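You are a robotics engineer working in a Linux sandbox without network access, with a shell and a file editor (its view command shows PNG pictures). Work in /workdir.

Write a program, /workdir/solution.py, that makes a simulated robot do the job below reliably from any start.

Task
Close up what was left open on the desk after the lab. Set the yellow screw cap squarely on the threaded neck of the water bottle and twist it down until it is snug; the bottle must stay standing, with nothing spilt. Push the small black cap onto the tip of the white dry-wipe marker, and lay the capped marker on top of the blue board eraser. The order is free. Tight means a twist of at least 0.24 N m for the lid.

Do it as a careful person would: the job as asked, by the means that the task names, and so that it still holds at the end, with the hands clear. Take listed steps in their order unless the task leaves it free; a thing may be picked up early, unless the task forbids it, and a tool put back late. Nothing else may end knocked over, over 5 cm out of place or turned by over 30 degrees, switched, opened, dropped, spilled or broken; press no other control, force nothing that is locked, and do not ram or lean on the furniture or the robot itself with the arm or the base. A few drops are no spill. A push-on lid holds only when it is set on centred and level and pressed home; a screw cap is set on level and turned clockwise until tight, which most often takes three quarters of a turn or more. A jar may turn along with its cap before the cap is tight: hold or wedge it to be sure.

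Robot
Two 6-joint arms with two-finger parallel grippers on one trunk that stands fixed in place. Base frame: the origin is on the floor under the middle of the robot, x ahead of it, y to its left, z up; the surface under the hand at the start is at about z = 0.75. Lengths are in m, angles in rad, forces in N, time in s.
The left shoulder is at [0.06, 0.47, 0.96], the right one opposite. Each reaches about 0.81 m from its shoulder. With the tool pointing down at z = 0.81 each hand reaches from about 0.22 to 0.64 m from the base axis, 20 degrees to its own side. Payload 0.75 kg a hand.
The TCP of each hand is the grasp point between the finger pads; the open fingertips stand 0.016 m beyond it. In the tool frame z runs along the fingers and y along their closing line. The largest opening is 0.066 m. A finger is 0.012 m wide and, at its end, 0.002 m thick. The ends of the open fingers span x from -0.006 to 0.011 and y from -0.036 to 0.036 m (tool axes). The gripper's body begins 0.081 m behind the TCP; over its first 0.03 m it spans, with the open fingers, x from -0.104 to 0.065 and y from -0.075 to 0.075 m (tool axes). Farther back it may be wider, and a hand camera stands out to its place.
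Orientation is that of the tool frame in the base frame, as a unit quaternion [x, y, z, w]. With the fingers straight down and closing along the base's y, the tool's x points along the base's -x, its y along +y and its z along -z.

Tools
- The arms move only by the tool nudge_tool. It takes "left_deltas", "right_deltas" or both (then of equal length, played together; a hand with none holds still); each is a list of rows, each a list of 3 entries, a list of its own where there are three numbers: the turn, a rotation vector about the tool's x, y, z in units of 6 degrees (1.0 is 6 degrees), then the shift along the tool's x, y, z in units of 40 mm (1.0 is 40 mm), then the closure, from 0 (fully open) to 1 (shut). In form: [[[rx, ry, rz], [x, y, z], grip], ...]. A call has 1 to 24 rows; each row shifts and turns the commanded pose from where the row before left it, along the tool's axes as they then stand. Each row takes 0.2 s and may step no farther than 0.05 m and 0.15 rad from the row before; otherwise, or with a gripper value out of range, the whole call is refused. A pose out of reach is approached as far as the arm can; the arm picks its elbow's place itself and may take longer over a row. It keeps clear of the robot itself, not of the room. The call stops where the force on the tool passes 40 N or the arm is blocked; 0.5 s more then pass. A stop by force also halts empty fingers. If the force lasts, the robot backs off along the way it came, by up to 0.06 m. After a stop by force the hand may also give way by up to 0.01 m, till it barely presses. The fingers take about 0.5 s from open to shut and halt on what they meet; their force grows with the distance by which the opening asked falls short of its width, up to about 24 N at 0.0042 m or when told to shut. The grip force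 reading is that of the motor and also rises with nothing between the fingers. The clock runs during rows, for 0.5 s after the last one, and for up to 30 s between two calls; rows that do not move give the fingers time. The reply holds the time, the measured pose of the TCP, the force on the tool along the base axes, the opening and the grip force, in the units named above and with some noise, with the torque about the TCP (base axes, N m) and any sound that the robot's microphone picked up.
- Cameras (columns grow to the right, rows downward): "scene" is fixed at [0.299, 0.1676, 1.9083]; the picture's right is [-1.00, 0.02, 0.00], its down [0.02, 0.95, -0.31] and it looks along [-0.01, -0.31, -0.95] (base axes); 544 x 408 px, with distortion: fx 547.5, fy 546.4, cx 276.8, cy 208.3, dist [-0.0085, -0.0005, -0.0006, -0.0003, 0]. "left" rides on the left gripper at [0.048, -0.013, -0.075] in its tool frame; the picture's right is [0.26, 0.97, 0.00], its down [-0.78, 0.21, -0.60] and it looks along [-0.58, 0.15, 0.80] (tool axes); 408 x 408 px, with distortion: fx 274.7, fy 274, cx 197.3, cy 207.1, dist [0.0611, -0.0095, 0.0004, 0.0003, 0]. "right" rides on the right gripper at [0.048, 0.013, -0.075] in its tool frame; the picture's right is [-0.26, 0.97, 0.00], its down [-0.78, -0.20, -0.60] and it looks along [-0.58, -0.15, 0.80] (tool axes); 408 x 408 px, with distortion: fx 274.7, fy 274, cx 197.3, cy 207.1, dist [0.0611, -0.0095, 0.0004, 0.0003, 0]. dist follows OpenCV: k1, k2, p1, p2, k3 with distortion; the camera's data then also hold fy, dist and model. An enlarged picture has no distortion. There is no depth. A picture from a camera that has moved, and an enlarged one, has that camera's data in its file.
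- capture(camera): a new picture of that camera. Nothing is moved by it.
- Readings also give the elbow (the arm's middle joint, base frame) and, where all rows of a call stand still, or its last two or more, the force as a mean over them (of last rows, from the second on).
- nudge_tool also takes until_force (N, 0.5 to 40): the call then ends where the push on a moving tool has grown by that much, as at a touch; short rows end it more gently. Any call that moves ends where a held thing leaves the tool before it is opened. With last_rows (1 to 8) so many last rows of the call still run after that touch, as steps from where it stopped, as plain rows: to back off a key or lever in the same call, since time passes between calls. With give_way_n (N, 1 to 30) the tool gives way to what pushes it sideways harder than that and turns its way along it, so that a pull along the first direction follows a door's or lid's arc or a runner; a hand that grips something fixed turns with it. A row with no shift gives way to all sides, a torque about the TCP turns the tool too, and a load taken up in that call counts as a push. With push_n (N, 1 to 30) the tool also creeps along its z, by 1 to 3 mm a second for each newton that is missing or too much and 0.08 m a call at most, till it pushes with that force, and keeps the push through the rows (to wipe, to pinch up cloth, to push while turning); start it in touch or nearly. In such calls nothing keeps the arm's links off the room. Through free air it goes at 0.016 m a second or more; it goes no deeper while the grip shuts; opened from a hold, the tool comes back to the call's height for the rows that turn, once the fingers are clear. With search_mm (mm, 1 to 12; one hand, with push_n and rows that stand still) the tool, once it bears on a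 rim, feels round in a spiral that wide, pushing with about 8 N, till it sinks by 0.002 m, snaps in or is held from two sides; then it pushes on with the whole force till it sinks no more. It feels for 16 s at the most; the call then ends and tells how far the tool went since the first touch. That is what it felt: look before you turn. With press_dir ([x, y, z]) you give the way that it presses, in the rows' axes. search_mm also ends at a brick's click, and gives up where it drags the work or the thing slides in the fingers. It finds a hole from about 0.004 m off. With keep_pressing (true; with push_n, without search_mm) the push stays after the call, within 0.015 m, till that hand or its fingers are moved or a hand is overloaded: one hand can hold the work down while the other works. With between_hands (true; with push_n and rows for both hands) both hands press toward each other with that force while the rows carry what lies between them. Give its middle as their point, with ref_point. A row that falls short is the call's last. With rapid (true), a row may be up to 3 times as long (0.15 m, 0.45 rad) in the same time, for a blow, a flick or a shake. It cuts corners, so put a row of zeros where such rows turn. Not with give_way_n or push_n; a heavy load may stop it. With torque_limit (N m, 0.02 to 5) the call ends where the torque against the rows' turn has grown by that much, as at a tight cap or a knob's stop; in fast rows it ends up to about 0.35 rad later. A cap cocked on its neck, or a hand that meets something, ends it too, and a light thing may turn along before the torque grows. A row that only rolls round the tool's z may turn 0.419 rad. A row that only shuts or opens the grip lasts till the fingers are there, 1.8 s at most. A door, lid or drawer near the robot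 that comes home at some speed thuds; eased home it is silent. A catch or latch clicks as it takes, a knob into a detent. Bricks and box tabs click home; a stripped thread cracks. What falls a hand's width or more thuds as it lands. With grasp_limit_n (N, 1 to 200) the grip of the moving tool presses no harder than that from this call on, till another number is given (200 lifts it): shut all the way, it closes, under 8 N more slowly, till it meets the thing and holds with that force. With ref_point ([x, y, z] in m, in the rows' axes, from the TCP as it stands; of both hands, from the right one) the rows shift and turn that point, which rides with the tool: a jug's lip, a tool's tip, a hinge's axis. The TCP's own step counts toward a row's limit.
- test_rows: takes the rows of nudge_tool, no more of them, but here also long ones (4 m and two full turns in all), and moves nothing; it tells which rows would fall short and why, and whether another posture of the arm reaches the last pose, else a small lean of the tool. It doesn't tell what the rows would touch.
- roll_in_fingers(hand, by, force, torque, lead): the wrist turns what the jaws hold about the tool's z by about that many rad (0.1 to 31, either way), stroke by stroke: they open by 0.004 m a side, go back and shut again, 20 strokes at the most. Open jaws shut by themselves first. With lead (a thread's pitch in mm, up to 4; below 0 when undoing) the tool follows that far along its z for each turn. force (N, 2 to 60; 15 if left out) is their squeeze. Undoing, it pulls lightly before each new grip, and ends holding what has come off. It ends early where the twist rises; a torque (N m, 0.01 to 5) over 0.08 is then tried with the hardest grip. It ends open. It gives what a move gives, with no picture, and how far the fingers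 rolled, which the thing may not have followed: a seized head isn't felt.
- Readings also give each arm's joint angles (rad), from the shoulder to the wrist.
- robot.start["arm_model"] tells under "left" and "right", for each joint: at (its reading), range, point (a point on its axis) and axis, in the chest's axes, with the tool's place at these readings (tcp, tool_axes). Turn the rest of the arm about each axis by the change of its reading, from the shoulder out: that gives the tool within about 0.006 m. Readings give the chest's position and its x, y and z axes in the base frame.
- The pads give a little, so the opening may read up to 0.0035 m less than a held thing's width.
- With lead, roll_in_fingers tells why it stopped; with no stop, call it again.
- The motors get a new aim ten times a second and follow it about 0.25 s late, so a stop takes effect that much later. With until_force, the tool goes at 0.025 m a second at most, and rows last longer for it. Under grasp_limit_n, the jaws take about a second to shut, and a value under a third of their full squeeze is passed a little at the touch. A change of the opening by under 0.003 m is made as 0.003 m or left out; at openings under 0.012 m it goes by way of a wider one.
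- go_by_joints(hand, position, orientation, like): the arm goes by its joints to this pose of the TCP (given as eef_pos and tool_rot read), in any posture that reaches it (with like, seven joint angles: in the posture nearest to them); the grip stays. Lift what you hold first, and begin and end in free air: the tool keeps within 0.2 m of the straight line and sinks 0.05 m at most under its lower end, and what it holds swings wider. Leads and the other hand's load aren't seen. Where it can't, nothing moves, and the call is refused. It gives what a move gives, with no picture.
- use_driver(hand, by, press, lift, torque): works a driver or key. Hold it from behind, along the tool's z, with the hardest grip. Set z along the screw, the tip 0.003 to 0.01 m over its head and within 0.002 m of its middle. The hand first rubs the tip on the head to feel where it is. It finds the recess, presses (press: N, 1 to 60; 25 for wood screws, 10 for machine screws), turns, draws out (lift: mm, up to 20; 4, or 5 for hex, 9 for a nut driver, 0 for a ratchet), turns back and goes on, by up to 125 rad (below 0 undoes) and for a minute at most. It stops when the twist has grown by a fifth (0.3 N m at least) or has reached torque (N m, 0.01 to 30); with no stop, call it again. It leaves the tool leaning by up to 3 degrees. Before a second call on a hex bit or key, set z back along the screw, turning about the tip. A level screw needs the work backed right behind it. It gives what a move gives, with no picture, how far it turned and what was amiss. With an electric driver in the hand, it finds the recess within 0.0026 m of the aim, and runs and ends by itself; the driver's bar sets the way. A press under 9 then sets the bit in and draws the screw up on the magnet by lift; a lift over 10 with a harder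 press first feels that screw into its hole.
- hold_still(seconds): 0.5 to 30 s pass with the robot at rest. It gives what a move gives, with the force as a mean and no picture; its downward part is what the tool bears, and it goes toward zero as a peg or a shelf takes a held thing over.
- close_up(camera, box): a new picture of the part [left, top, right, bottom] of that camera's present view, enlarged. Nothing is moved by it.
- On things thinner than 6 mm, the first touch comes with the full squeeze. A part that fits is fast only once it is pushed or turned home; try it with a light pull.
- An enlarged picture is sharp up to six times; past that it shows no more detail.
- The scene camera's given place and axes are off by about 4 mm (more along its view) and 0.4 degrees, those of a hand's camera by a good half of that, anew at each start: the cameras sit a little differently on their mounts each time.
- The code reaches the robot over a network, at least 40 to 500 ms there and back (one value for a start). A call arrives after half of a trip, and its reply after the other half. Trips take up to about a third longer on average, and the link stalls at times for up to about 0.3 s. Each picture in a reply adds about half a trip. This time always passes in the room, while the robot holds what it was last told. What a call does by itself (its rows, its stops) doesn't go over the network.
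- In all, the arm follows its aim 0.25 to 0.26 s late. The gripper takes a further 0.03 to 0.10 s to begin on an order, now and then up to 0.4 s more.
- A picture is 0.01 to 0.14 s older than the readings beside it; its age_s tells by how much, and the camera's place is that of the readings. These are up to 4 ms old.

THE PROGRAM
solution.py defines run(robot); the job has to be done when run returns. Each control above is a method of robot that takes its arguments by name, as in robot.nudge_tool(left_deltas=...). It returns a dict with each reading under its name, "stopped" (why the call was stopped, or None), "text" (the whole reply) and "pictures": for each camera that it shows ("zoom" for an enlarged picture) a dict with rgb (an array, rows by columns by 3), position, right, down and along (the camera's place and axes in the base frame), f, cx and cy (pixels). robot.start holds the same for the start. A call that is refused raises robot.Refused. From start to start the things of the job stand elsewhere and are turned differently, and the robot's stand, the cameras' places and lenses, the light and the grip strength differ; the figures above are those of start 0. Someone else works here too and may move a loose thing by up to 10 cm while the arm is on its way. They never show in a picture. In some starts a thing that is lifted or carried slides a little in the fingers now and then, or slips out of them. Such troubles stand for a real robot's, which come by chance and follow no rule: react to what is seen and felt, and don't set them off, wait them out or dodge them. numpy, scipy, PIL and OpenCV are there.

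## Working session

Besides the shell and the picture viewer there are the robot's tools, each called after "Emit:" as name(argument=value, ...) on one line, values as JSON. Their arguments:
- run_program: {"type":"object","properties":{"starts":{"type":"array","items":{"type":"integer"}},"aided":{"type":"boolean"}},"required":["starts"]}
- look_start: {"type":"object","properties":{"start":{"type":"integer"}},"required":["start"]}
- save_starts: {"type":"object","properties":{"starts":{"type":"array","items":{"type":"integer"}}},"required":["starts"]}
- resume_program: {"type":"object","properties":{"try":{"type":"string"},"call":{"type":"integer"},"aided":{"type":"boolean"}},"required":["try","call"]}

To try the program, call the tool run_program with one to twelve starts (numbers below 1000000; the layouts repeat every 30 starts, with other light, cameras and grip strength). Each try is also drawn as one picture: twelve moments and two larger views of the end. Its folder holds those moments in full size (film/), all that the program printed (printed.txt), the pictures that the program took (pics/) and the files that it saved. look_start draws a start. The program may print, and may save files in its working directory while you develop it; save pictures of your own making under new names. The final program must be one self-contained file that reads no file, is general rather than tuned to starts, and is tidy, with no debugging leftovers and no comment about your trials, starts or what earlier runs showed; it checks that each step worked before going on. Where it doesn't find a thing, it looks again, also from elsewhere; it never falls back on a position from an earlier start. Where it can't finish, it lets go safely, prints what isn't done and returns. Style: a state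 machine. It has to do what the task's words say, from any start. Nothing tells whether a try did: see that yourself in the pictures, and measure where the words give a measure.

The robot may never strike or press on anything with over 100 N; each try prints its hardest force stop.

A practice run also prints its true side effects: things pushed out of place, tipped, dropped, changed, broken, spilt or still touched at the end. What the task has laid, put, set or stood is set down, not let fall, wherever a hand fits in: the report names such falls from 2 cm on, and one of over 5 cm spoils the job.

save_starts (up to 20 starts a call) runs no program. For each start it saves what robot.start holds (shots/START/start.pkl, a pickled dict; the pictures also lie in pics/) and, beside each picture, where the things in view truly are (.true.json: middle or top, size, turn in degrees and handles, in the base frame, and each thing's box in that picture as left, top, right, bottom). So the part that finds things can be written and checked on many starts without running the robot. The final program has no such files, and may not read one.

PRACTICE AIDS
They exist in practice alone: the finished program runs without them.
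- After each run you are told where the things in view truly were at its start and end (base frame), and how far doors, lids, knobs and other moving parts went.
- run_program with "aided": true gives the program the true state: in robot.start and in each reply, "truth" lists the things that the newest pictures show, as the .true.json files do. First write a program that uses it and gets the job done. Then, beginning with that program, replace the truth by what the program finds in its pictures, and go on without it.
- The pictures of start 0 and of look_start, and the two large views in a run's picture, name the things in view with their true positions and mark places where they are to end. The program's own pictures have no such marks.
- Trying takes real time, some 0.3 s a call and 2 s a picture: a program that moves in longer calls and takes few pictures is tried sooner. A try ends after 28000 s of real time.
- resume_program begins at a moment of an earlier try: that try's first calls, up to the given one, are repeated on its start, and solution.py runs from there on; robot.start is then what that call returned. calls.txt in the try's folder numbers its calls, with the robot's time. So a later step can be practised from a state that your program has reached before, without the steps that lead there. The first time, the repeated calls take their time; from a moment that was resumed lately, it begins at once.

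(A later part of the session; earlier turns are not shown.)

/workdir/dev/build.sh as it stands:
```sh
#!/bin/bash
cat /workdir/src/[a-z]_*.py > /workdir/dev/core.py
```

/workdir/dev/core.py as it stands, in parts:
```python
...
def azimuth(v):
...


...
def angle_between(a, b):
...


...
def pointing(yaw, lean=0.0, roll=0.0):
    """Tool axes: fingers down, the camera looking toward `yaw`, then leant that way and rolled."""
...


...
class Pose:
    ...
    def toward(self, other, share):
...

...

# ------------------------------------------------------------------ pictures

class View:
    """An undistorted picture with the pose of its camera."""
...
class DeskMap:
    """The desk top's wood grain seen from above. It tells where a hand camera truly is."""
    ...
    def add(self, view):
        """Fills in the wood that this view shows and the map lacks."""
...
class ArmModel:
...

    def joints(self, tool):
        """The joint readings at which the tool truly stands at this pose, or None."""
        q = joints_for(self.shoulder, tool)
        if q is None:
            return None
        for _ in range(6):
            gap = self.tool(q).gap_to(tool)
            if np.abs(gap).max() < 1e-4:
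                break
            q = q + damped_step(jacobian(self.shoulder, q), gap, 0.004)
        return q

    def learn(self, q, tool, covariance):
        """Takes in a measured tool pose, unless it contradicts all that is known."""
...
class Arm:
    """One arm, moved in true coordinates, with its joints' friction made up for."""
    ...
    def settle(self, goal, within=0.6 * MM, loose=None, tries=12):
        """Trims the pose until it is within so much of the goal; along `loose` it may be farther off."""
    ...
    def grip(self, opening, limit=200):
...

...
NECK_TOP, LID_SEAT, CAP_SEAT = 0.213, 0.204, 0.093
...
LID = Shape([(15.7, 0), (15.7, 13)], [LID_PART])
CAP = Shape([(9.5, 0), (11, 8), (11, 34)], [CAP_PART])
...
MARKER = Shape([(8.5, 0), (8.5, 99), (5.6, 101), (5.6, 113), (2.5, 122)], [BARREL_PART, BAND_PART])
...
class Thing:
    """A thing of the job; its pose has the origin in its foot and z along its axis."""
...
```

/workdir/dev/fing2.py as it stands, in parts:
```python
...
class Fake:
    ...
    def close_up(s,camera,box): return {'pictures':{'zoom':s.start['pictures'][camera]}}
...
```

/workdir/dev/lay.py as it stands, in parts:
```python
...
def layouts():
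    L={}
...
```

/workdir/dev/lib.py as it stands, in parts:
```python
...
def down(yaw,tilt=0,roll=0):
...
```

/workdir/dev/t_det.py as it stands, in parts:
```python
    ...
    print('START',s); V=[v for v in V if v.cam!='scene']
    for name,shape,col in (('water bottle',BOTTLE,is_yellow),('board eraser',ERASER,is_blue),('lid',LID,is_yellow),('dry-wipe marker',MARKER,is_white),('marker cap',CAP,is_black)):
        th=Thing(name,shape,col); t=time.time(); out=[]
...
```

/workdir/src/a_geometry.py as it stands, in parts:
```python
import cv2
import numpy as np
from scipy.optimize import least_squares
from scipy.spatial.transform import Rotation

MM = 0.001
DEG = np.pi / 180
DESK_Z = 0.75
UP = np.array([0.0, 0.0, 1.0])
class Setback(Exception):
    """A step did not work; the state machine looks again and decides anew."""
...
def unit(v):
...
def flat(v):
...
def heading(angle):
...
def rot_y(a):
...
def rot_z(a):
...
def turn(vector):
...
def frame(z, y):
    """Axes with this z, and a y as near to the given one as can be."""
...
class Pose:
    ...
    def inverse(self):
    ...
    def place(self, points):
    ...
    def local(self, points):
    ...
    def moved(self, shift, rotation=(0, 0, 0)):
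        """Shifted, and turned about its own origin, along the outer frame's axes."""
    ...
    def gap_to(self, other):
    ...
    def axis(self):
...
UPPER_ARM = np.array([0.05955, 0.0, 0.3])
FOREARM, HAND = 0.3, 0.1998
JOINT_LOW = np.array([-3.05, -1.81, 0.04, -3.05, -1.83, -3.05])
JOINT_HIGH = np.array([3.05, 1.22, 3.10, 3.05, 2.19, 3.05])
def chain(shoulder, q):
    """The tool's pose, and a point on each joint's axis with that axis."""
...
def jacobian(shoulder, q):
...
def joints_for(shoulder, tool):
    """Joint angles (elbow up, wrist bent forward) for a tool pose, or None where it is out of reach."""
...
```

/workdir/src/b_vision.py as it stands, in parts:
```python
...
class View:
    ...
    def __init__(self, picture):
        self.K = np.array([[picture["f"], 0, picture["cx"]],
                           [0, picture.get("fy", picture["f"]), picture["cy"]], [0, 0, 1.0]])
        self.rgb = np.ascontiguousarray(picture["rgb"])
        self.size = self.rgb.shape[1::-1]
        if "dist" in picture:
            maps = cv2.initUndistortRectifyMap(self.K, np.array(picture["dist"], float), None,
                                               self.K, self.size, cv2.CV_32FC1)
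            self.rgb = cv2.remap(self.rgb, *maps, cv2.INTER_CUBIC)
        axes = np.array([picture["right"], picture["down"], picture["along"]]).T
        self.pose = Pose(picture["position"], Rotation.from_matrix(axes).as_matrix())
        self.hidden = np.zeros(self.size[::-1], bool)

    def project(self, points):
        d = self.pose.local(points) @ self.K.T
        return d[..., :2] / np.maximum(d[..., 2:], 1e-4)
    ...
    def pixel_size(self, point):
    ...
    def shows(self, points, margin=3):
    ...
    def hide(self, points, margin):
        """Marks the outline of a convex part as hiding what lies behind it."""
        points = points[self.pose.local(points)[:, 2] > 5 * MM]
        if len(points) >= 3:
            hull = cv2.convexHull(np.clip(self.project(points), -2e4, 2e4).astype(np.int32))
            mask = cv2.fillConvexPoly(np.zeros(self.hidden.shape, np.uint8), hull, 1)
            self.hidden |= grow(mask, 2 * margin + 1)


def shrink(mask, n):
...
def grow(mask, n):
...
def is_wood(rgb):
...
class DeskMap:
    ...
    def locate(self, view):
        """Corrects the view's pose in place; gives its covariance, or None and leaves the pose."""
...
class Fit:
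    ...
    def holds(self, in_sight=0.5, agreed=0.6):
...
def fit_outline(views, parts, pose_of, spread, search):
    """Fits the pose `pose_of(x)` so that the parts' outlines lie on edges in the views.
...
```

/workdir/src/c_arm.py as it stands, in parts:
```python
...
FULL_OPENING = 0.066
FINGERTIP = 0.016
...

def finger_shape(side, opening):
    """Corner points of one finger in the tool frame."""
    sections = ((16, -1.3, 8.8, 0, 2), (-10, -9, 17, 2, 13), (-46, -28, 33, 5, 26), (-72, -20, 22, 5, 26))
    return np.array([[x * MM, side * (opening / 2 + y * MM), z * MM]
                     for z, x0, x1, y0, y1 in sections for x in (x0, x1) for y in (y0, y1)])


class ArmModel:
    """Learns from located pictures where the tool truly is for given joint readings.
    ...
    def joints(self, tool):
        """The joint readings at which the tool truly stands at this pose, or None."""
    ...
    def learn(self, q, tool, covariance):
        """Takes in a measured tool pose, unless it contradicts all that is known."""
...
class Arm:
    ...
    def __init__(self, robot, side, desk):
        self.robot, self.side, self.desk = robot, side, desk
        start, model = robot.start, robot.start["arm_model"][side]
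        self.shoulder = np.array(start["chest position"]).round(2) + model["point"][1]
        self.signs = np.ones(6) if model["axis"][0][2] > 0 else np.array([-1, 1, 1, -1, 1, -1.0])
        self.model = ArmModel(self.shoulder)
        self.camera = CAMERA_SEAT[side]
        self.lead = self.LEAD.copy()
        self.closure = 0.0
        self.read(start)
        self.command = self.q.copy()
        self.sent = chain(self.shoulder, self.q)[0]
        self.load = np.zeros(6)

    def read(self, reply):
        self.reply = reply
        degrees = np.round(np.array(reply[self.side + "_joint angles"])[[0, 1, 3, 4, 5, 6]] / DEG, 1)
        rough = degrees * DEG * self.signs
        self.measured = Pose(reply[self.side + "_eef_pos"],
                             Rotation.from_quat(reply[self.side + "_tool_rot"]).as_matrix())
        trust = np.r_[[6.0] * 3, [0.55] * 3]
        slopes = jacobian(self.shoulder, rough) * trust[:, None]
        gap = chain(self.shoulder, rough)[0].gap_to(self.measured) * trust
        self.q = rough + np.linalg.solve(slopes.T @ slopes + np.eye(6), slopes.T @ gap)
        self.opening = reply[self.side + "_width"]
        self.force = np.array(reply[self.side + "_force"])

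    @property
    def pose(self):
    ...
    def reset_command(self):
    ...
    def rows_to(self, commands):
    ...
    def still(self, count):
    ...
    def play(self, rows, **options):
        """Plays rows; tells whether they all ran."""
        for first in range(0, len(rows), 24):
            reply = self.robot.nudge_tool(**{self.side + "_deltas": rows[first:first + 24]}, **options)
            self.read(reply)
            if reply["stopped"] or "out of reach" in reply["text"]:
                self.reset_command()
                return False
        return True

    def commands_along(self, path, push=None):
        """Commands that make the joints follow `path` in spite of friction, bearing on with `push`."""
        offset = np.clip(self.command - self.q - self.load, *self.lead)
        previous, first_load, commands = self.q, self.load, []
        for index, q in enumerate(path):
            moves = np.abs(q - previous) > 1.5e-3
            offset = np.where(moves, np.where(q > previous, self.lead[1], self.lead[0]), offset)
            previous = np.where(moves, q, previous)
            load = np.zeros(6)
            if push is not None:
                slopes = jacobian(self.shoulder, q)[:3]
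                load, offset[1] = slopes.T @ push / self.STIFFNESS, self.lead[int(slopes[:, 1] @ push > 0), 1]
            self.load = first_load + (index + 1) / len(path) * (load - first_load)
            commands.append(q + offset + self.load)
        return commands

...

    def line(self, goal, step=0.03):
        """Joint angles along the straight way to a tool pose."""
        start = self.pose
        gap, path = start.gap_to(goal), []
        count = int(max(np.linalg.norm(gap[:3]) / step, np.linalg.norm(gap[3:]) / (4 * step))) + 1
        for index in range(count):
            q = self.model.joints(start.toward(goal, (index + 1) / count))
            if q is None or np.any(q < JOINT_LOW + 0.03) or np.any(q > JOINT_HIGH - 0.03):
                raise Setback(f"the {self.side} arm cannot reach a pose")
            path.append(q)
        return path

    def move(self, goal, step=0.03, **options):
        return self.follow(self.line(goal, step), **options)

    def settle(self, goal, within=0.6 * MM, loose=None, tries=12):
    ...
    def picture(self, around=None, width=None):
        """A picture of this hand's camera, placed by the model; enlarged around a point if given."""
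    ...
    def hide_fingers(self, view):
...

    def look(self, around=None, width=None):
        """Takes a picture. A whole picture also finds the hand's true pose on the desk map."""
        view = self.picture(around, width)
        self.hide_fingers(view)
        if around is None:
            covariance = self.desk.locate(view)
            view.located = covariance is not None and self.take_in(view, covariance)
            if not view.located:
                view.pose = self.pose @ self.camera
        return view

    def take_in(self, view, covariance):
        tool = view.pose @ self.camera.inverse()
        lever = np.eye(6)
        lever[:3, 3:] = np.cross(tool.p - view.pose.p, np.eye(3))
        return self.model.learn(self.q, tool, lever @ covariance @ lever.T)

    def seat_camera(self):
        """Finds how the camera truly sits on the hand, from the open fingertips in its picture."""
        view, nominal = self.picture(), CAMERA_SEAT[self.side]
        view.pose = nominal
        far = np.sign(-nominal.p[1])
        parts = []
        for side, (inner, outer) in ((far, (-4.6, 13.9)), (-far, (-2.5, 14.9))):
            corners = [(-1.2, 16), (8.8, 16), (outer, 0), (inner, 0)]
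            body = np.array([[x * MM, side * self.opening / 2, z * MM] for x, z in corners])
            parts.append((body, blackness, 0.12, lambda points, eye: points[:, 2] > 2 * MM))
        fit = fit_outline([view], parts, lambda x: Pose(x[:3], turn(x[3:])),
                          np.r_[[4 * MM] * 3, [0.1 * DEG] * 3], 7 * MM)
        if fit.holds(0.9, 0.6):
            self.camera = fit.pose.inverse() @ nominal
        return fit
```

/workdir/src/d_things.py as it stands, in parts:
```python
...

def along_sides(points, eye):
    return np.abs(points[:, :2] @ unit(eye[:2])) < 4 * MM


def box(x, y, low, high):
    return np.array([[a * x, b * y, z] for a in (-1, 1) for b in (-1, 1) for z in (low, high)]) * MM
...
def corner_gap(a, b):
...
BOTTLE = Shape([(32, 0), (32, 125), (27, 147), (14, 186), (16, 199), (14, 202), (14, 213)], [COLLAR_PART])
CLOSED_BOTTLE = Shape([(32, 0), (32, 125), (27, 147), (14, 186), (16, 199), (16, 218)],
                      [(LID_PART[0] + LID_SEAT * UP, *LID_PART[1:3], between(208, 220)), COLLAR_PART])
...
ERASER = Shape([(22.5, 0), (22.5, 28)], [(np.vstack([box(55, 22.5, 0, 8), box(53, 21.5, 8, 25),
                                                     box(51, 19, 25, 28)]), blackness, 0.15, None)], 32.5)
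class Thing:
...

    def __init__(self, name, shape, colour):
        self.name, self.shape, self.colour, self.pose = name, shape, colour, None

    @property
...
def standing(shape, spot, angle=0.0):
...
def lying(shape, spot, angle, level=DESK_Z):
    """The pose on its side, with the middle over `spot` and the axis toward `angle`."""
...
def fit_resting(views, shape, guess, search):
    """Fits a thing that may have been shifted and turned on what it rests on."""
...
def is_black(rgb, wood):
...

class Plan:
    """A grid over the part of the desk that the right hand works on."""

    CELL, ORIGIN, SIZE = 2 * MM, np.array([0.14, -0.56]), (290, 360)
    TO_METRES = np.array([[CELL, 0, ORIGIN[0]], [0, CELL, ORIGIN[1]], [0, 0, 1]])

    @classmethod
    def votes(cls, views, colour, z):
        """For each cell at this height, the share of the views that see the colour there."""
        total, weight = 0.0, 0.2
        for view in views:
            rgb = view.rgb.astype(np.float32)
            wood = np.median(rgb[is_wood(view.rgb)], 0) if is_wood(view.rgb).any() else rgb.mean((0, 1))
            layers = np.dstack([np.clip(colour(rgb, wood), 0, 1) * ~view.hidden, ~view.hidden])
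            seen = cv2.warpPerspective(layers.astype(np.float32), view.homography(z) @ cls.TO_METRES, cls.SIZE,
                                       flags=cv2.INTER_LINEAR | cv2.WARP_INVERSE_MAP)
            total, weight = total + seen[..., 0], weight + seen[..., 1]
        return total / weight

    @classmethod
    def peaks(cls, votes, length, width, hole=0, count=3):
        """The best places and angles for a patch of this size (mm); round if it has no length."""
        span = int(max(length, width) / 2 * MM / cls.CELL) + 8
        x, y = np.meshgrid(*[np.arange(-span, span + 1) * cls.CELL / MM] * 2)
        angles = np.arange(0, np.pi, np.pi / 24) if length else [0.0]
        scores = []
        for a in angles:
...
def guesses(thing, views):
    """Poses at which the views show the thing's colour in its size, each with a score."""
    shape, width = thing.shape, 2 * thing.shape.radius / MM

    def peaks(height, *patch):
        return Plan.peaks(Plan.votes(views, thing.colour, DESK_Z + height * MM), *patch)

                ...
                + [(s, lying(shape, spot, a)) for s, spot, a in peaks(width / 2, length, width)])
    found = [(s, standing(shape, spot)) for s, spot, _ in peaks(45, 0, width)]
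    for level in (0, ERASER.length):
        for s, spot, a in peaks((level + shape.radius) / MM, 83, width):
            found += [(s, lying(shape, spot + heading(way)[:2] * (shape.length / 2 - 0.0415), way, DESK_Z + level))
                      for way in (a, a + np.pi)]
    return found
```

```bash
cd /workdir; python3 - <<'E'
p='src/d_things.py'; s=open(p).read()
i=s.index("    found = [(s, standing(shape, spot)) for s, spot, _ in peaks(45, 0, width)]")
s=s[:i]+'''    found = [(s, standing(shape, spot)) for s, spot, _ in peaks(45, 0, width)]
    for level in (DESK_Z, DESK_Z + ERASER.length):
        black = Grid.votes(views, is_black, level + shape.radius)
        for s, spot, a in peaks((level - DESK_Z + shape.radius) / MM, 83, width):
            for way in (a, a + np.pi):
                pose = lying(shape, spot + heading(way)[:2] * (shape.length / 2 - 0.0415), way, level)
                band = Grid.read(black, pose.place(np.outer([0.084, 0.087, 0.090], UP))).max()
                found.append((s * min(1.0, 0.3 + band), pose))
    return found


def find(thing, views):
    """The thing's pose as the views show it, or None."""
    fits = [(score, fit_resting(views, thing.shape, guess, 5 * MM)) for score, guess in guesses(thing, views)]
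    merit, pose = max(((score * fit.agreed, fit.pose) for score, fit in fits), key=lambda pair: pair[0],
                      default=(0.0, None))
    return pose if merit > thing.least_merit else None


def clip_direction(views, cap):
    """The direction in which the clip stands out from an upright cap."""
    angles = np.arange(0, 2 * np.pi, np.pi / 18)
    points = cap.p + np.array([[11.3 * MM * heading(a) + z * MM * UP for z in (14, 22, 30)] for a in angles])
    doubt = np.zeros(len(angles))
    for view in views:
        shown = view.shows(points.reshape(-1, 3)).reshape(points.shape[:2])
        pixels = view.project(points).astype(np.float32)
        colours = cv2.remap(view.rgb.astype(np.float32), pixels[..., 0], pixels[..., 1], cv2.INTER_LINEAR)
        doubt += np.sum(shown * (1 - np.clip(is_black(colours, view.wood), 0, 1)), 1) / view.pixel_size(cap.p)
    return heading(angles[np.argmin(doubt + 0.3 * (np.roll(doubt, 1) + np.roll(doubt, -1)))])


'''
s=s.replace("class Plan:","class Grid:").replace("Plan.peaks(Plan.votes","Grid.peaks(Grid.votes")
s=s.replace('''    def __init__(self, name, shape, colour):
        self.name, self.shape, self.colour, self.pose = name, shape, colour, None
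''','''    def __init__(self, name, shape, colour, least_merit):
        self.name, self.shape, self.colour, self.least_merit = name, shape, colour, least_merit
        self.pose = None

    def gap(self, points):
        return self.shape.gap(self.pose.local(points))
''')
s=s.replace('''            rgb = view.rgb.astype(np.float32)
            wood = np.median(rgb[is_wood(view.rgb)], 0) if is_wood(view.rgb).any() else rgb.mean((0, 1))
            layers = np.dstack([np.clip(colour(rgb, wood), 0, 1) * ~view.hidden, ~view.hidden])
''','''            layers = np.dstack([np.clip(colour(view.rgb, view.wood), 0, 1) * ~view.hidden, ~view.hidden])
''')
s=s.replace('''    @classmethod
    def peaks(cls''','''    @classmethod
    def read(cls, values, points):
        cells = np.round((np.atleast_2d(points)[:, :2] - cls.ORIGIN) / cls.CELL).astype(int)
        column, row = np.clip(cells, 0, np.array(cls.SIZE) - 1).T
        return values[row, column]

    @classmethod
    def points(cls, z):
        """The cells' middles, row by row."""
        x, y = np.meshgrid(np.arange(cls.SIZE[0]), np.arange(cls.SIZE[1]))
        return np.stack([x.ravel(), y.ravel(), np.zeros(x.size)], -1) * cls.CELL + np.r_[cls.ORIGIN, z]

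    @classmethod
    def peaks(cls''')
s=s.replace('''def along_sides(points, eye):
    return np.abs(points[:, :2] @ unit(eye[:2])) < 4 * MM


''','')
open(p,'w').write(s)
p='src/b_vision.py'; s=open(p).read()
s=s.replace('''        self.hidden = np.zeros(self.size[::-1], bool)
''','''        self.hidden = np.zeros(self.size[::-1], bool)
        wood = self.rgb[is_wood(self.rgb)]
        self.wood = np.median(wood, 0) if len(wood) > 500 else np.array([190.0, 145.0, 105.0])
''')
s=s.replace("self.hidden |= grow(mask, 2 * margin + 1)","self.hidden = self.hidden | grow(mask, 2 * margin + 1)")
open(p,'w').write(s)
p='src/a_geometry.py'; s=open(p).read()
s=s.replace("import cv2\n","import copy\nfrom contextlib import contextmanager\nfrom functools import lru_cache\n\nimport cv2\n").replace("from scipy.spatial.transform","from scipy.spatial import cKDTree\nfrom scipy.spatial.transform")
open(p,'w').write(s)

p='src/c_arm.py'; s=open(p).read()
s=s.replace('''def finger_shape(side, opening):
    """Corner points of one finger in the tool frame."""
    sections = ((16, -1.3, 8.8, 0, 2), (-10, -9, 17, 2, 13), (-46, -28, 33, 5, 26), (-72, -20, 22, 5, 26))
    return np.array([[x * MM, side * (opening / 2 + y * MM), z * MM]
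                     for z, x0, x1, y0, y1 in sections for x in (x0, x1) for y in (y0, y1)])
''','''FINGER = np.array([(-72, -20, 22, 5, 26), (-46, -28, 33, 5, 26), (-10, -9, 17, 2, 13), (16, -1.3, 8.8, 0, 2)]) * MM
HAND_BOXES = np.array([(-22, 20, -75, 75, -96, -72), (20, 64, -25, 25, -90, -66), (-35, 20, -25, 25, -130, -95),
                       (-104, -40, -25, 25, -135, -98), (-24, 24, -30, 30, -200, -130)]) * MM


def finger_shape(side, opening):
    """Points on one finger in the tool frame, from its sections (z, x from, x to, y from, y to)."""
    points = []
    for z in np.r_[-72, -59, -46, -34, -22, -10, -1, 8, 16] * MM:
        x0, x1, y0, y1 = (np.interp(z, FINGER[:, 0], FINGER[:, k]) for k in range(1, 5))
        points += [[x, side * (opening / 2 + y), z] for x in np.linspace(x0, x1, 4) for y in (y0, y1)]
    return np.array(points)


@lru_cache(maxsize=None)
def hand_shape(opening_mm):
    """Points on the hand; the room that each needs beside things, and above what it works on."""
    points = [finger_shape(side, opening_mm * MM) for side in (-1, 1)]
    for limits in HAND_BOXES.reshape(-1, 3, 2):
        steps = [np.linspace(low, high, int((high - low) / 0.016) + 2) for low, high in limits]
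        grid = np.stack(np.meshgrid(*steps), -1).reshape(-1, 3)
        points.append(grid[np.any(np.isclose(grid, limits[:, 0]) | np.isclose(grid, limits[:, 1]), 1)])
    points = np.vstack(points)
    height = FINGERTIP - points[:, 2]
    return points, np.interp(height, [0, 0.08], [3 * MM, 8 * MM]), np.interp(height, [0, 0.08], [MM, 8 * MM])
''')
s=s.replace('''        self.closure = 0.0
        self.read(start)''','''        self.closure, self.seated, self.sightings = 0.0, False, []
        self.weight = 0.0
        self.read(start)''')
s=s.replace('''        self.force = np.array(reply[self.side + "_force"])
''','''        self.force = np.array(reply[self.side + "_force"])
        self.twist = -np.dot(reply[self.side + "_wrist_torque"], self.measured.axis)
''')
i=s.index("    def commands_along"); j=s.index("    def line(")
s=s[:i]+'''    def strain(self, q, push):
        """How far the joints give when the tool bears down with so many newtons."""
        return -jacobian(self.shoulder, q)[2] * (push - self.weight) / self.STIFFNESS

    def follow(self, path):
        """Moves through joint angles in free air, and learns the shoulder's friction on the way."""
        offset = np.clip(self.command - self.q - self.load, *self.lead)
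        previous, commands = self.q, []
        for q in path:
            moves = np.abs(q - previous) > 1.5e-3
            offset = np.where(moves, np.where(q > previous, self.lead[1], self.lead[0]), offset)
            previous, self.load = np.where(moves, q, previous), self.strain(q, 0)
            commands.append(q + offset + self.load)
        last_step = path[-1][1] - (path[-2] if len(path) > 1 else self.q)[1]
        self.play(self.rows_to(commands) + self.still(1))
        if abs(last_step) > 4e-3 and not self.weight:
            way = int(last_step > 0)
            seen = np.clip(self.command[1] - self.q[1] - self.LEAD[way, 1], -0.015, 0.015) + self.LEAD[way, 1]
            self.lead[way, 1] += 0.4 * (seen - self.lead[way, 1])

'''+s[j:]
s=s.replace('''        """Plays rows; tells whether they all ran."""
''','')
s=s.replace('''                self.reset_command()
                return False
        return True
''','''                self.reset_command()
                raise Setback(f"the {self.side} arm was stopped: {reply['stopped'] or 'out of reach'}")
''')
s=s.replace('''    def move(self, goal, step=0.03, **options):
        return self.follow(self.line(goal, step), **options)
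''','''    def move(self, goal, step=0.03):
        self.follow(self.line(goal, step))

    def dip(self, depth):
        """Lowers the tool by the shoulder alone, which disturbs its place least."""
        command = self.command.copy()
        command[1] = self.q[1] - depth / jacobian(self.shoulder, self.q)[2, 1] + self.lead[1, 1] + self.load[1]
        self.play(self.rows_to([(self.command + command) / 2, command]) + self.still(1))

    def bear(self, goal, push):
        """Bears down with about so many newtons, at any height, and steers toward the rest of the goal."""
        q = self.model.joints(goal.moved(UP * (self.pose.p[2] - goal.p[2])))
        if q is None:
            raise Setback(f"the {self.side} arm cannot reach a pose")
        load = self.strain(q, push)
        command = self.command + 0.6 * (q - self.q) + load - self.load
        command[1], command[5], self.load = self.q[1] + self.lead[1, 1] + load[1], q[5], load
        self.play(self.rows_to([(self.command + command) / 2, command]) + self.still(2))
''')
i=s.index("    def look(self")
s=s[:i]+'''    def look(self, around=None, width=None):
        """Takes a picture. A whole picture also finds the hand's true pose on the desk map."""
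        view = self.picture(around, width)
        if around is None and not self.seated and self.opening > FULL_OPENING - MM:
            self.seat_camera(view)
        self.hide_fingers(view)
        if around is None:
            covariance = self.desk.locate(view)
            view.located = covariance is not None and self.take_in(self.q, view.pose, covariance)
            if view.located:
                self.sightings.append((self.q, view.pose, covariance))
            else:
                view.pose = self.pose @ self.camera
        return view

    def take_in(self, q, camera, covariance):
        tool = camera @ self.camera.inverse()
        lever = np.eye(6)
        lever[:3, 3:] = np.cross(tool.p - camera.p, np.eye(3))
        return self.model.learn(q, tool, lever @ covariance @ lever.T)

    def seat_camera(self, view):
        """Finds how the camera truly sits on the hand, from the open fingertips in its picture."""
        view.pose = self.camera
        far = np.sign(-self.camera.p[1])
        parts = []
        for side, (inner, outer) in ((far, (-4.6, 13.9)), (-far, (-2.5, 14.9))):
            corners = [(-1.2, 16), (8.8, 16), (outer, 0), (inner, 0)]
            body = np.array([[x * MM, side * self.opening / 2, z * MM] for x, z in corners])
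            parts.append((body, blackness, 0.12, lambda points, eye: points[:, 2] > 2 * MM))
        fit = fit_outline([view], parts, lambda x: Pose(x[:3], turn(x[3:])),
                          np.r_[[4 * MM] * 3, [0.1 * DEG] * 3], 7 * MM)
        if fit.holds(0.9, 0.85):
            self.camera, self.seated = fit.pose.inverse() @ self.camera, True
            self.model = ArmModel(self.shoulder)
            for sighting in self.sightings:
                self.take_in(*sighting)
        view.pose = self.pose @ self.camera

    def bulk(self, q, tool, opening):
        """Points on the hand and forearm, with the room that each needs beside things and above the desk."""
        points, beside, above = hand_shape(round(opening / MM))
        elbow = self.shoulder + rot_z(q[0]) @ rot_y(q[1]) @ UPPER_ARM
        forearm = np.linspace(tool.p - HAND * tool.axis, elbow, 10)
        return np.vstack([tool.place(points), forearm]), np.r_[beside, [0.05] * 10], np.r_[above, [0.05] * 10]


'''
s=s.replace('''}


FINGER = ''','''}
FINGER = ''')
open(p,'w').write(s)
E
cat > src/e_plan.py <<'E'
# ------------------------------------------------------------------ planning

PAD_MIDDLE = 3.5 * MM
BACK_OFF = 0.04


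def hold(angle, spot, depth):
    """A thing's pose in the tool frame: its axis at `angle` from the fingers', the pads `spot` along it."""
    axes = rot_y(angle)
    return Pose([PAD_MIDDLE, 0, depth] - spot * axes[:, 2], axes)


def top_hold(tips):
    """A hold from straight above, with the fingertips so high over the thing's foot."""
    return hold(np.pi, tips, FINGERTIP)


def side_holds(shape, degrees, spots):
    """Holds across a round thing that keep the fingertips off the desk while it lies."""
    return [hold(a, spot, FINGERTIP - (shape.radius - 2 * MM - 5 * MM * abs(np.cos(a))) / abs(np.sin(a)))
            for a in np.array(degrees) * DEG for spot in spots]


def tool_for(pose, held, closing):
    """The tool pose that has a round thing at `pose`, with the fingers closing about along `closing`."""
    return Pose(pose.p, frame(pose.axis, closing)) @ Pose(held.p, frame(held.axis, [0, 1, 0])).inverse()


def tools_for(pose, held):
    if abs(pose.axis[2]) > 0.9:
        lines = [heading(a) for a in np.arange(0, 2 * np.pi, np.pi / 12)]
    else:
        lines = [np.cross(UP, pose.axis), np.cross(pose.axis, UP)]
    return [tool for tool in (tool_for(pose, held, line) for line in lines) if tool.axis[2] < -0.1]


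def backed(tool, distance=BACK_OFF):
    return tool.moved(-distance * tool.axis)


def raised(tool, distance):
    return tool.moved(distance * UP)


def opening_for(shape):
    return {BOTTLE: 0.046, CLOSED_BOTTLE: 0.050}.get(shape, 2 * shape.radius + 0.016)


def lift_for(shape):
    return 0.010 if shape in (BOTTLE, CLOSED_BOTTLE) else 0.045


class Grasp:
    def __init__(self, held, tool, ease):
        self.held, self.tool, self.ease = held, tool, ease


class Room:
    """What stands where, and which poses and ways of the arms keep clear of it."""

    def __init__(self, things):
        self.things = things
        self.bare = None
        self.other_arm = None
        self.random = np.random.default_rng(0)

    @contextmanager
    def supposing(self, thing, pose):
        actual, thing.pose = thing.pose, pose
        try:
            yield
        finally:
            thing.pose = actual

    def placed(self):
        return [thing for thing in self.things if thing.pose is not None]

    def unblocked(self, view, thing, support=None):
        """The view, with the other things marked that stand in front of this one."""
        view = copy.copy(view)
        for other in self.placed():
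            if other not in (thing, support) and (thing.pose is None or np.linalg.norm(
                    other.middle - view.pose.p) < np.linalg.norm(thing.middle - view.pose.p)):
                view.hide(other.pose.place(other.shape.points), 2)
        return view

    def map_bare_desk(self, views):
        """Notes for each place how far the bare desk top reaches around it; the job's things don't count."""
        bare = Grid.votes(views, lambda rgb, wood: is_wood(rgb), DESK_Z) > 0.4
        for thing in self.placed():
            bare |= (thing.gap(Grid.points(DESK_Z + 5 * MM)) < 0.012).reshape(bare.shape)
        bare = shrink(grow(bare, 7), 7)
        self.bare = cv2.distanceTransform(bare.astype(np.uint8), cv2.DIST_L2, 5) * Grid.CELL

    def spots(self, thing, needed, ample):
        """Places on the desk with `needed` room around them, the roomiest (up to `ample`) first."""
        points = Grid.points(DESK_Z + 5 * MM).reshape(*Grid.SIZE[::-1], 3)[::8, ::8].reshape(-1, 3)
        with self.supposing(thing, None):
            room = np.minimum(Grid.read(self.bare, points), self.gap(points))
        merit = np.minimum(room, ample) - 0.1 * np.linalg.norm(flat(thing.middle)[:2] - points[:, :2], axis=1)
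        return [points[k] for k in np.argsort(-merit) if room[k] >= needed]

    def gap(self, points, support=None):
        """The distance of points from the things, the robot's platform, and the rim of the working space."""
        x, y, z = points.T
        gaps = [corner_gap(x - 0.18, z - 0.833), corner_gap(y + 0.495, z - 0.94),
                np.minimum(0.67 - x - y, 1.14 - x + y) / np.sqrt(2)]
        gaps += [thing.gap(points) for thing in self.placed() if thing is not support]
        if self.other_arm is not None:
            gaps.append(self.other_arm.query(points, distance_upper_bound=0.08)[0])
        return np.min(gaps, 0)

    def posture(self, arm, tool):
        """Joint angles for a tool pose if the arm takes it with ease, else None."""
        q = joints_for(arm.shoulder, tool)
        if q is None or np.any(q < JOINT_LOW + 0.14) or np.any(q > JOINT_HIGH - 0.14):
            return None
        return q if q[2] > 0.84 and q[4] > 0.26 and abs(q[3]) < 2.45 else None

    def clearance(self, arm, tool, opening, load=None, support=None, q=None):
        """How much more room than needed the arm and its load (points in the tool frame) have."""
        q = self.posture(arm, tool) if q is None else q
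        if q is None:
            return -1.0
        points, beside, above = arm.bulk(q, tool, opening)
        low = points[:, 2] - DESK_Z if support is None else np.minimum(points[:, 2] - DESK_Z, support.gap(points))
        if np.any(low < above):
            return -1.0
        spare = np.min(self.gap(points, support) - beside)
        if load is not None:
            carried = tool.place(load)
            if carried[:, 2].min() < DESK_Z - 3 * MM or Grid.read(self.bare, carried.mean(0)) <= 0:
                return -1.0
            spare = min(spare, np.min(self.gap(carried, support)) - 5 * MM)
        return spare

    def ease(self, arm, thing, held, tool, support=None):
        """How well the hand can take the thing, or leave it, at this tool pose; None if it cannot."""
        q, opening = self.posture(arm, tool), opening_for(thing.shape)
        if q is None:
            return None
        with self.supposing(thing, tool @ held):
            if min(self.clearance(arm, backed(tool, d), opening, None, support) for d in (0, 0.02, BACK_OFF)) < 0:
                return None
        with self.supposing(thing, None):
            spare = min(self.clearance(arm, raised(tool, d), opening, held.place(thing.shape.points), support)
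                        for d in (0, lift_for(thing.shape)))
        if spare < 0:
            return None
        return min(spare, 0.02) / 0.02 + min(q[4], 0.7) + min(q[2], 1.1) - 0.1 * abs(q[3]) - 0.03 * abs(q[5])

    def grasps(self, arm, thing, holds, support=None, allowed=None):
        """The ways to take a thing while its camera looks down on it, the easiest first."""
        found = []
        for rank, held in enumerate(holds):
            for tool in tools_for(thing.pose, held):
                if (tool @ arm.camera).axis[2] < -0.3 and (allowed is None or allowed(tool)):
                    ease = self.ease(arm, thing, held, tool, support)
                    if ease is not None:
                        found.append(Grasp(held, tool, ease - 0.03 * rank))
        return sorted(found, key=lambda grasp: -grasp.ease)

    def transfer(self, arm, thing, grasps, goals, support=None, then=None):
        """A grasp, a goal and the tool's pose there by which the thing can be moved; or None."""
        lift, opening = lift_for(thing.shape), opening_for(thing.shape)
        for goal in goals if grasps else []:
            options = []
            for held in {id(grasp.held): grasp.held for grasp in grasps}.values():
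                for tool in tools_for(goal, held):
                    ease = self.ease(arm, thing, held, tool, support)
                    if ease is not None:
                        options += [(grasp.ease + ease - 0.1 * self.effort(arm, grasp.tool, tool), grasp, tool)
                                    for grasp in grasps if grasp.held is held]
            with self.supposing(thing, goal):
                if not options or (then is not None and not then()):
                    continue
            for _, grasp, tool in sorted(options, key=lambda option: -option[0])[:3]:
                with self.supposing(thing, None):
                    if self.route(arm, raised(grasp.tool, lift), raised(tool, lift), opening,
                                  grasp.held.place(thing.shape.points), 60):
                        return grasp, goal, tool
        return None

    @staticmethod
    def effort(arm, first, second):
        return np.abs(joints_for(arm.shoulder, first) - joints_for(arm.shoulder, second)).sum()

    @staticmethod
    def leg(arm, first, second):
        """Tool poses on a straight line, turned as they are when the joints go evenly."""
        q0, q1 = joints_for(arm.shoulder, first), joints_for(arm.shoulder, second)
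        if q0 is None or q1 is None:
            return []
        count = int(max(np.linalg.norm(second.p - first.p) / 0.025, np.linalg.norm(q1 - q0) / 0.13)) + 1
        return [Pose(first.p + t * (second.p - first.p), chain(arm.shoulder, q0 + t * (q1 - q0))[0].R)
                for t in np.arange(1, count + 1) / count]

    def is_clear(self, arm, legs, start, goal, opening, load):
        """Whether a way is clear; the margin grows with the distance from its ends."""
        poses = [pose for leg in legs for pose in leg]
        slack = min(0.0, self.clearance(arm, start, opening, load, q=joints_for(arm.shoulder, start)))
        for index in self.random.permutation(len(poses)):
            pose = poses[index]
            q = joints_for(arm.shoulder, pose)
            if q is None or q[2] < 0.7 or q[4] < 0.2 or np.any(q < JOINT_LOW + 0.1) or np.any(q > JOINT_HIGH - 0.1):
                return False
            gone, left = (np.linalg.norm(pose.gap_to(end) * [1, 1, 1, 0.1, 0.1, 0.1]) for end in (start, goal))
            if self.clearance(arm, pose, opening, load, q=q) < min(8 * MM, 0.2 * left, 0.2 * gone + slack) - 1e-4:
                return False
        return all(legs)

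    def detours(self, arm, start, goal, tries):
        """Lists of waypoints, from plain and low ones to wide and high ones."""
        direct = self.leg(arm, start, goal)
        top = max(start.p[2], goal.p[2])
        yield []
        for attempt in range(tries if direct else 0):
            wide, high = 0.03 + 0.002 * min(attempt, 50), 0.003 * max(0, min(attempt - 40, 100))
            if attempt % 4 == 0 and top + high > min(start.p[2], goal.p[2]) + 0.02:
                points = [raised(end, top + high - end.p[2]) for end in (start, goal)]
                points = [pose.moved(flat(arm.shoulder - pose.p) * self.random.uniform(0, wide)) for pose in points]
            else:
                picks = sorted(self.random.integers(len(direct), size=1 + attempt % 2))
                points = [direct[k].moved(flat(self.random.normal(0, wide, 3)) + UP * self.random.uniform(
                    0, top + high - direct[k].p[2] + 1e-6), UP * self.random.normal(0, 6 * wide)) for k in picks]
            yield points

    def route(self, arm, start, goal, opening, load=None, tries=400):
        """A clear way between two tool poses as a list of legs, or None."""
        for points in self.detours(arm, start, goal, tries):
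            stops = [start, *points, goal]
            legs = [self.leg(arm, first, second) for first, second in zip(stops, stops[1:])]
            if all(legs) and self.is_clear(arm, legs, start, goal, opening, load):
                return legs
        return None


E
bash dev/build.sh; cd dev; python3 -c "import core"
```

```text
(no output)
```

```bash
cd /workdir; sed -i 's/q\[2\] > 0.84 and/q[2] > 0.86 and/; s/q\[2\] < 0.7 or/q[2] < 0.78 or/' src/e_plan.py
python3 - <<'E'
p='src/c_arm.py'; s=open(p).read()
i=s.index("    def line("); j=s.index("    def dip(")
s=s[:i]+'''    def joints(self, tool):
        q = self.model.joints(tool)
        if q is None or np.any(q < JOINT_LOW + 0.02) or np.any(q > JOINT_HIGH - 0.02):
            raise Setback(f"the {self.side} arm cannot reach a pose")
        return q

    def move(self, goal, step=0.02):
        """Moves straight to a tool pose."""
        start = self.pose
        count = int(np.linalg.norm(start.gap_to(goal) * [1, 1, 1, 0.25, 0.25, 0.25]) / step) + 1
        self.follow([self.joints(start.toward(goal, (index + 1) / count)) for index in range(count)])

'''+s[j:]
s=s.replace('''        q = self.model.joints(goal.moved(UP * (self.pose.p[2] - goal.p[2])))
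        if q is None:
            raise Setback(f"the {self.side} arm cannot reach a pose")
''','''        q = self.joints(goal.moved(UP * (self.pose.p[2] - goal.p[2])))
''')
open(p,'w').write(s)
E
cat > src/f_job.py <<'E'
# -------------------------------------------------------------------- skills

RIGHT_ASIDE = Pose([0.3, -0.6, 1.2], pointing(-30 * DEG))
LEFT_ASIDE = Pose([0.3, 0.47, 1.16], pointing(0))
LOOKOUTS = [[Pose(p, pointing(yaw * DEG, lean * DEG)) for *p, yaw, lean in poses] for poses in (
    [(0.27, -0.33, 1.12, 20, -15), (0.42, -0.34, 1.09, 120, -15), (0.38, -0.22, 1.08, 45, -8),
     (0.25, -0.18, 1.12, -40, -15)],
    [(0.24, -0.38, 1.17, 60, -10), (0.33, -0.4, 1.15, 0, -10), (0.43, -0.2, 1.06, -30, -10),
     (0.33, -0.14, 1.08, -90, -15)])]
BOTTLE_WEIGHT = 4.0


class Hands:
    """Looking at things, taking them and setting them down."""

    def __init__(self, robot):
        self.robot, self.desk = robot, DeskMap()
        self.right, self.left = Arm(robot, "right", self.desk), Arm(robot, "left", self.desk)
        self.bottle = Thing("bottle", BOTTLE, is_yellow, 0.1)
        self.eraser = Thing("eraser", ERASER, is_blue, 0.3)
        self.lid = Thing("screw cap", LID, is_yellow, 0.25)
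        self.marker = Thing("marker", MARKER, is_white, 0.3)
        self.cap = Thing("marker cap", CAP, is_black, 0.5)
        self.room = Room([self.bottle, self.eraser, self.lid, self.marker, self.cap])
        self.views = []
        self.carried = self.held = None

    def map_desk(self):
        """Takes the desk's grain from enlarged pictures of the scene camera."""
        whole = View(self.robot.start["pictures"]["scene"])
        corners = whole.project([[x, y, DESK_Z] for x, y in (
            (0.17, -0.17), (0.51, 0.15), (0.78, -0.12), (0.5, -0.45), (0.17, -0.5))])
        size = np.array(whole.size)
        low, high, tile = np.maximum(corners.min(0), 0), np.minimum(corners.max(0), size), size / 3
        lefts, tops = (np.clip(np.linspace(a, b - t, int(np.ceil((b - a) / (t - 8)))), 0, s - t)
                       for a, b, t, s in zip(low, high, tile, size))
        for left in lefts:
            for top in tops:
                box = [int(v) for v in (left, top, left + tile[0], top + tile[1])]
                self.desk.add(View(self.robot.close_up(camera="scene", box=box)["pictures"]["zoom"]))

    def look_around(self):
        """Finds all things from above, from further places if one is missing."""
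        self.right.grip(FULL_OPENING)
        self.views = []
        for lookouts in LOOKOUTS:
            for lookout in lookouts:
                self.travel(self.right, lookout)
                self.views.append(self.right.look())
            for thing in self.room.things:
                thing.pose = None
            for thing in self.room.things:
                tall = [self.bottle] if self.bottle.pose is not None else []
                thing.pose = find(thing, [without(view, tall) for view in self.views])
            if len(self.room.placed()) == len(self.room.things):
                break
        self.room.map_bare_desk([without(view, self.room.placed()) for view in self.views])

    def mind_other_arm(self, arm):
        other = self.left if arm is self.right else self.right
        self.room.other_arm = cKDTree(other.bulk(other.q, other.pose, other.opening)[0])

    def travel(self, arm, goal):
        load = self.held.place(self.carried.shape.points) if arm is self.right and self.carried else None
        self.mind_other_arm(arm)
        legs = self.room.route(arm, arm.pose, goal, arm.opening, load)
        if legs is None:
            raise Setback(f"no clear way for the {arm.side} arm")
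        for leg in legs:
            arm.follow([arm.joints(pose) for pose in leg])

    def close_view(self, arm, shape, pose, margin):
        points = pose.place(np.vstack([part[0] for part in shape.parts]))
        middle = (points.min(0) + points.max(0)) / 2
        return arm.look(middle, 2 * (np.linalg.norm(points - middle, axis=1).max() + margin))

    def sight(self, arm, thing, support=None, search=8 * MM):
        """Measures where a thing stands, close to where it is thought to be."""
        arm.look()
        view = self.room.unblocked(self.close_view(arm, thing.shape, thing.pose, search + 4 * MM), thing, support)
        if arm is self.right and self.carried:
            view.hide((arm.pose @ self.held).place(self.carried.shape.points), 6)
        fit = fit_resting([view], thing.shape, thing.pose, search)
        if not fit.holds(0.25, 0.55):
            raise Setback(f"the {thing.name} is not where it was")
        thing.pose = fit.pose
        return view

    def check_hold(self):
        if abs(self.right.opening - self.grip_width) > 2 * MM:
            raise Setback(f"the {self.carried.name} has slipped out of the fingers")

    def sight_in_hand(self):
        """Measures how the carried thing sits in the fingers; tells whether it could be made out."""
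        self.check_hold()
        arm, shape, held = self.right, self.carried.shape, self.held
        view, tool, pads = self.close_view(arm, shape, arm.pose @ held, 8 * MM), arm.pose, [PAD_MIDDLE, 0, 0.011]

        def pose_of(x):
            return tool @ Pose(pads + x[:3], turn(x[3:])) @ Pose(held.p - pads, held.R)

        fit = fit_outline([view], shape.parts, pose_of, np.array([0.002, 0.0007, 0.0007, 0.01, 0.04, 0.01]), 5 * MM)
        if fit.holds(0.25, 0.6):
            self.held = tool.inverse() @ fit.pose
        return fit.holds(0.25, 0.6)

    def reach_around(self, arm, thing, grasp, opening, support=None):
        """Brings the open fingers around a thing, looking at it on the way."""
        for distance in (0.1, BACK_OFF):
            stop = backed(tool_for(thing.pose, grasp.held, grasp.tool.R[:, 1]), distance)
            if distance == BACK_OFF or self.room.clearance(arm, stop, FULL_OPENING) > 4 * MM:
                arm.grip(opening if arm.seated or distance == BACK_OFF else FULL_OPENING)
                self.travel(arm, stop)
                self.sight(arm, thing, support)
        tool = tool_for(thing.pose, grasp.held, grasp.tool.R[:, 1])
        arm.move(backed(tool, 4 * MM), 0.01)
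        arm.settle(tool, 0.7 * MM)

    def take(self, thing, grasp, support=None):
        arm = self.right
        self.reach_around(arm, thing, grasp, opening_for(thing.shape), support)
        arm.grip(0)
        if not -4 * MM < arm.opening - grip_width_of(thing.shape) < 2 * MM:
            raise Setback(f"the fingers did not close on the {thing.name} as expected")
        held = arm.pose.inverse() @ thing.pose
        self.held = held.moved([0, -np.interp(0.5, [0, 1], [held.p[1], held.p[1]]) * 0, 0])
        self.held = centred(held)
        self.carried, self.grip_width, thing.pose = thing, arm.opening, None
        arm.weight = BOTTLE_WEIGHT if thing is self.bottle else 0.0
        arm.move(raised(arm.pose, lift_for(thing.shape)), 0.01)
        self.check_hold()
        if thing is not self.bottle:
            self.sight_in_hand()

    def let_go(self):
        """Opens the fingers and draws them back; the thing stays where the hand had it."""
        arm, thing = self.right, self.carried
        self.carried, arm.weight = None, 0.0
        arm.grip(opening_for(thing.shape))
        arm.move(backed(arm.pose), 0.01)

    def put(self, goal, tool):
        """Carries the thing to a goal pose and sets it down there."""
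        arm, thing = self.right, self.carried
        closing = tool.R[:, 1]
        self.travel(arm, raised(tool_for(goal, self.held, closing), lift_for(thing.shape)))
        arm.look()
        if thing is not self.bottle:
            self.sight_in_hand()
        self.check_hold()
        tool = tool_for(goal, self.held, closing)
        arm.move(raised(tool, 4 * MM), 0.01)
        arm.settle(raised(tool, 3 * MM), 0.8 * MM, loose=UP)
        for _ in range(3):
            if arm.pose.p[2] - tool.p[2] > 0:
                arm.dip(arm.pose.p[2] - tool.p[2] + MM)
        self.check_hold()
        thing.pose = Pose(goal.p + flat((arm.pose @ self.held).p - goal.p), goal.R)
        self.let_go()


def centred(held):
    """The hold after the closing fingers have drawn the thing into their middle."""
    axis = unit(held.axis * [1, 0, 1])
    spot = np.dot([PAD_MIDDLE, 0, FINGERTIP] - held.p, held.axis)
    return Pose((held.p + spot * held.axis) * [1, 0, 1] - spot * axis, frame(axis, [0, 1, 0]))


def grip_width_of(shape):
    return 0.027 if shape is BOTTLE else 2 * LID.radius if shape is CLOSED_BOTTLE else 2 * shape.radius


def without(view, things):
    view = copy.copy(view)
    for thing in things:
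        view.hide(thing.pose.place(thing.shape.points), 2)
    return view


# ------------------------------------------------------------- state machine

LID_HOLD, CAP_HOLD = top_hold(3 * MM), top_hold(12 * MM)
NECK_HOLD, CLOSED_HOLD = top_hold(0.203), top_hold(LID_SEAT + 3 * MM)
STEADY_HOLD = hold(98 * DEG, 0.152, 2 * MM)
LEVEL_HOLDS = side_holds(MARKER, (90, 75, 105, 65, 115, 57, 123), (0.058, 0.04))
RAISING_HOLDS = side_holds(MARKER, (55, 50, 45), (0.058,))


class Job(Hands):
    """Each state does one step and gives the next state."""

    def start(self):
        if np.linalg.norm(self.left.pose.p - LEFT_ASIDE.p) > 0.05:
            self.travel(self.left, LEFT_ASIDE)
        self.travel(self.right, RIGHT_ASIDE)
        self.map_desk()
        return self.survey

    def survey(self):
        self.look_around()
        return self.decide

    def lying_goals(self, thing, count=14):
        spots = self.room.spots(thing, 0.07, 0.12)
        reachable = [p for p in spots if 0.3 < np.linalg.norm(flat(p - self.right.shoulder)) < 0.54]
        return [lying(thing.shape, spot, a) for spot in reachable[:3 * count:3]
                for a in np.arange(0, 2 * np.pi, np.pi / 8)]

    def cap_grasps(self):
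        clip = clip_direction([self.room.unblocked(view, self.cap) for view in self.views], self.cap.pose)
        return self.room.grasps(self.right, self.cap, [CAP_HOLD],
                                allowed=lambda tool: abs(tool.R[:, 1] @ clip) < 0.55)

    def mating_tool(self, thing, held, base, heights):
        """The roomiest tool pose that holds a cap over its base at all these heights; or None."""
        options = []
        for tool in tools_for(base.pose.moved(UP * heights[0]), held):
            spare = min(self.room.clearance(self.right, raised(tool, h - heights[0]), opening_for(thing.shape))
                        for h in heights)
            if spare >= 0:
                options.append((min(spare, 0.02) - 0.002 * abs(joints_for(self.right.shoulder, tool)[5]), tool))
        return max(options, key=lambda option: option[0], default=(0, None))[1]

    def plan_standing(self):
        def can_be_capped():
            return self.mating_tool(self.cap, CAP_HOLD, self.marker, (CAP_SEAT, 0.14)) and self.cap_grasps()

        grasps = self.room.grasps(self.right, self.marker, RAISING_HOLDS)
        spots = [p for p in self.room.spots(self.marker, 0.05, 0.12) if grasps
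                 and 0.3 < np.linalg.norm(flat(p - self.right.shoulder)) < 0.53]
        return self.room.transfer(self.right, self.marker, grasps,
                                  [standing(MARKER, spot) for spot in spots[:60:2]], then=can_be_capped)

    def carry_out(self, thing, plan):
        grasp, goal, tool = plan
        self.take(thing, grasp)
        self.put(goal, tool)
E
python3 - <<'E'
p='/workdir/src/f_job.py'; s=open(p).read()
s=s.replace("        held = arm.pose.inverse() @ thing.pose\n        self.held = held.moved([0, -np.interp(0.5, [0, 1], [held.p[1], held.p[1]]) * 0, 0])\n        self.held = centred(held)\n","        self.held = centred(arm.pose.inverse() @ thing.pose)\n")
open(p,'w').write(s)
E
bash dev/build.sh; cd dev; cat > fake.py <<'E'
from core import *
import pickle,time
np.set_printoptions(precision=2,suppress=True,linewidth=200)
from lay import layouts
def fake_job(s):
    class R: start=pickle.load(open('/workdir/shots/0/start.pkl','rb'))
    J=Job(R); T=layouts()[s]; sh=np.array([.035,-.035]) if s==5 else np.zeros(2)
    J.bottle.pose=standing(BOTTLE,T['water bottle']['centre']); J.eraser.pose=standing(ERASER,T['board eraser']['centre'],T['board eraser']['yaw']*DEG)
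    J.lid.pose=standing(LID,sh+[.24,-.311]); J.cap.pose=standing(CAP,sh+[.383,-.128]); J.marker.pose=lying(MARKER,sh+[.541,-.073],45*DEG)
    P=Grid.points(0.75); x,y=P[:,0]-sh[0],P[:,1]-sh[1]
    bare=(x-y>0.365)&(x+y<0.67)&(P[:,0]>0.18)&(y>-0.5)&~((x-y>0.745)&(x+y<0.05)&(x+y>-0.165))&(np.hypot(x-.55,y+.48)>.07)
    J.room.bare=cv2.distanceTransform(bare.reshape(Grid.SIZE[::-1]).astype(np.uint8),cv2.DIST_L2,5)*Grid.CELL
    import core; core.clip_direction=lambda v,c:heading(-45*DEG)
    return J
def desc(J,t,arm=None):
    q=joints_for((arm or J.right).shoulder,t); return 'p%s lean%.0f az%.0f q%s'%(t.p.round(3).tolist(),angle_between(t.axis,-UP)/DEG,azimuth(t.axis)/DEG,q[2:].round(1))
E
cat > t_plan.py <<'E'
from fake import *
for s in [int(a) for a in sys.argv[1:]] if False else range(30):
    J=fake_job(s); t=time.time()
    g=J.room.grasps(J.right,J.marker,LEVEL_HOLDS)
    p=J.room.transfer(J.right,J.marker,g,J.lying_goals(J.marker),then=J.plan_standing)
    if p is None: print(s,'none',len(g),'%.1fs'%(time.time()-t)); continue
    J.marker.pose=p[1]; p2=J.plan_standing()
    print(s,'%.1fs'%(time.time()-t),'lay',desc(J,p[2]),'| pick',desc(J,p2[0].tool),'| stand',desc(J,p2[2]))
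E
timeout 550 python3 t_plan.py | cut -c1-250
```

```text
0 none 2 14.7s
1 none 2 8.5s
2 none 2 11.6s
3 none 2 11.3s
4 none 2 14.8s
5 none 4 8.8s
6 none 2 3.4s
7 none 2 5.0s
8 none 2 10.6s
9 none 0 0.0s
10 none 2 1.0s
11 none 2 4.5s
12 none 2 4.6s
13 none 2 1.4s
14 none 2 5.9s
15 none 2 6.4s
16 none 2 1.3s
17 none 2 15.7s
18 none 2 2.2s
19 none 2 3.9s
20 none 2 2.4s
21 none 2 6.2s
22 none 2 11.6s
23 none 2 10.1s
24 none 2 3.0s
25 none 2 15.8s
26 none 0 0.0s
27 none 0 0.0s
28 none 2 16.2s
29 none 2 3.5s
```

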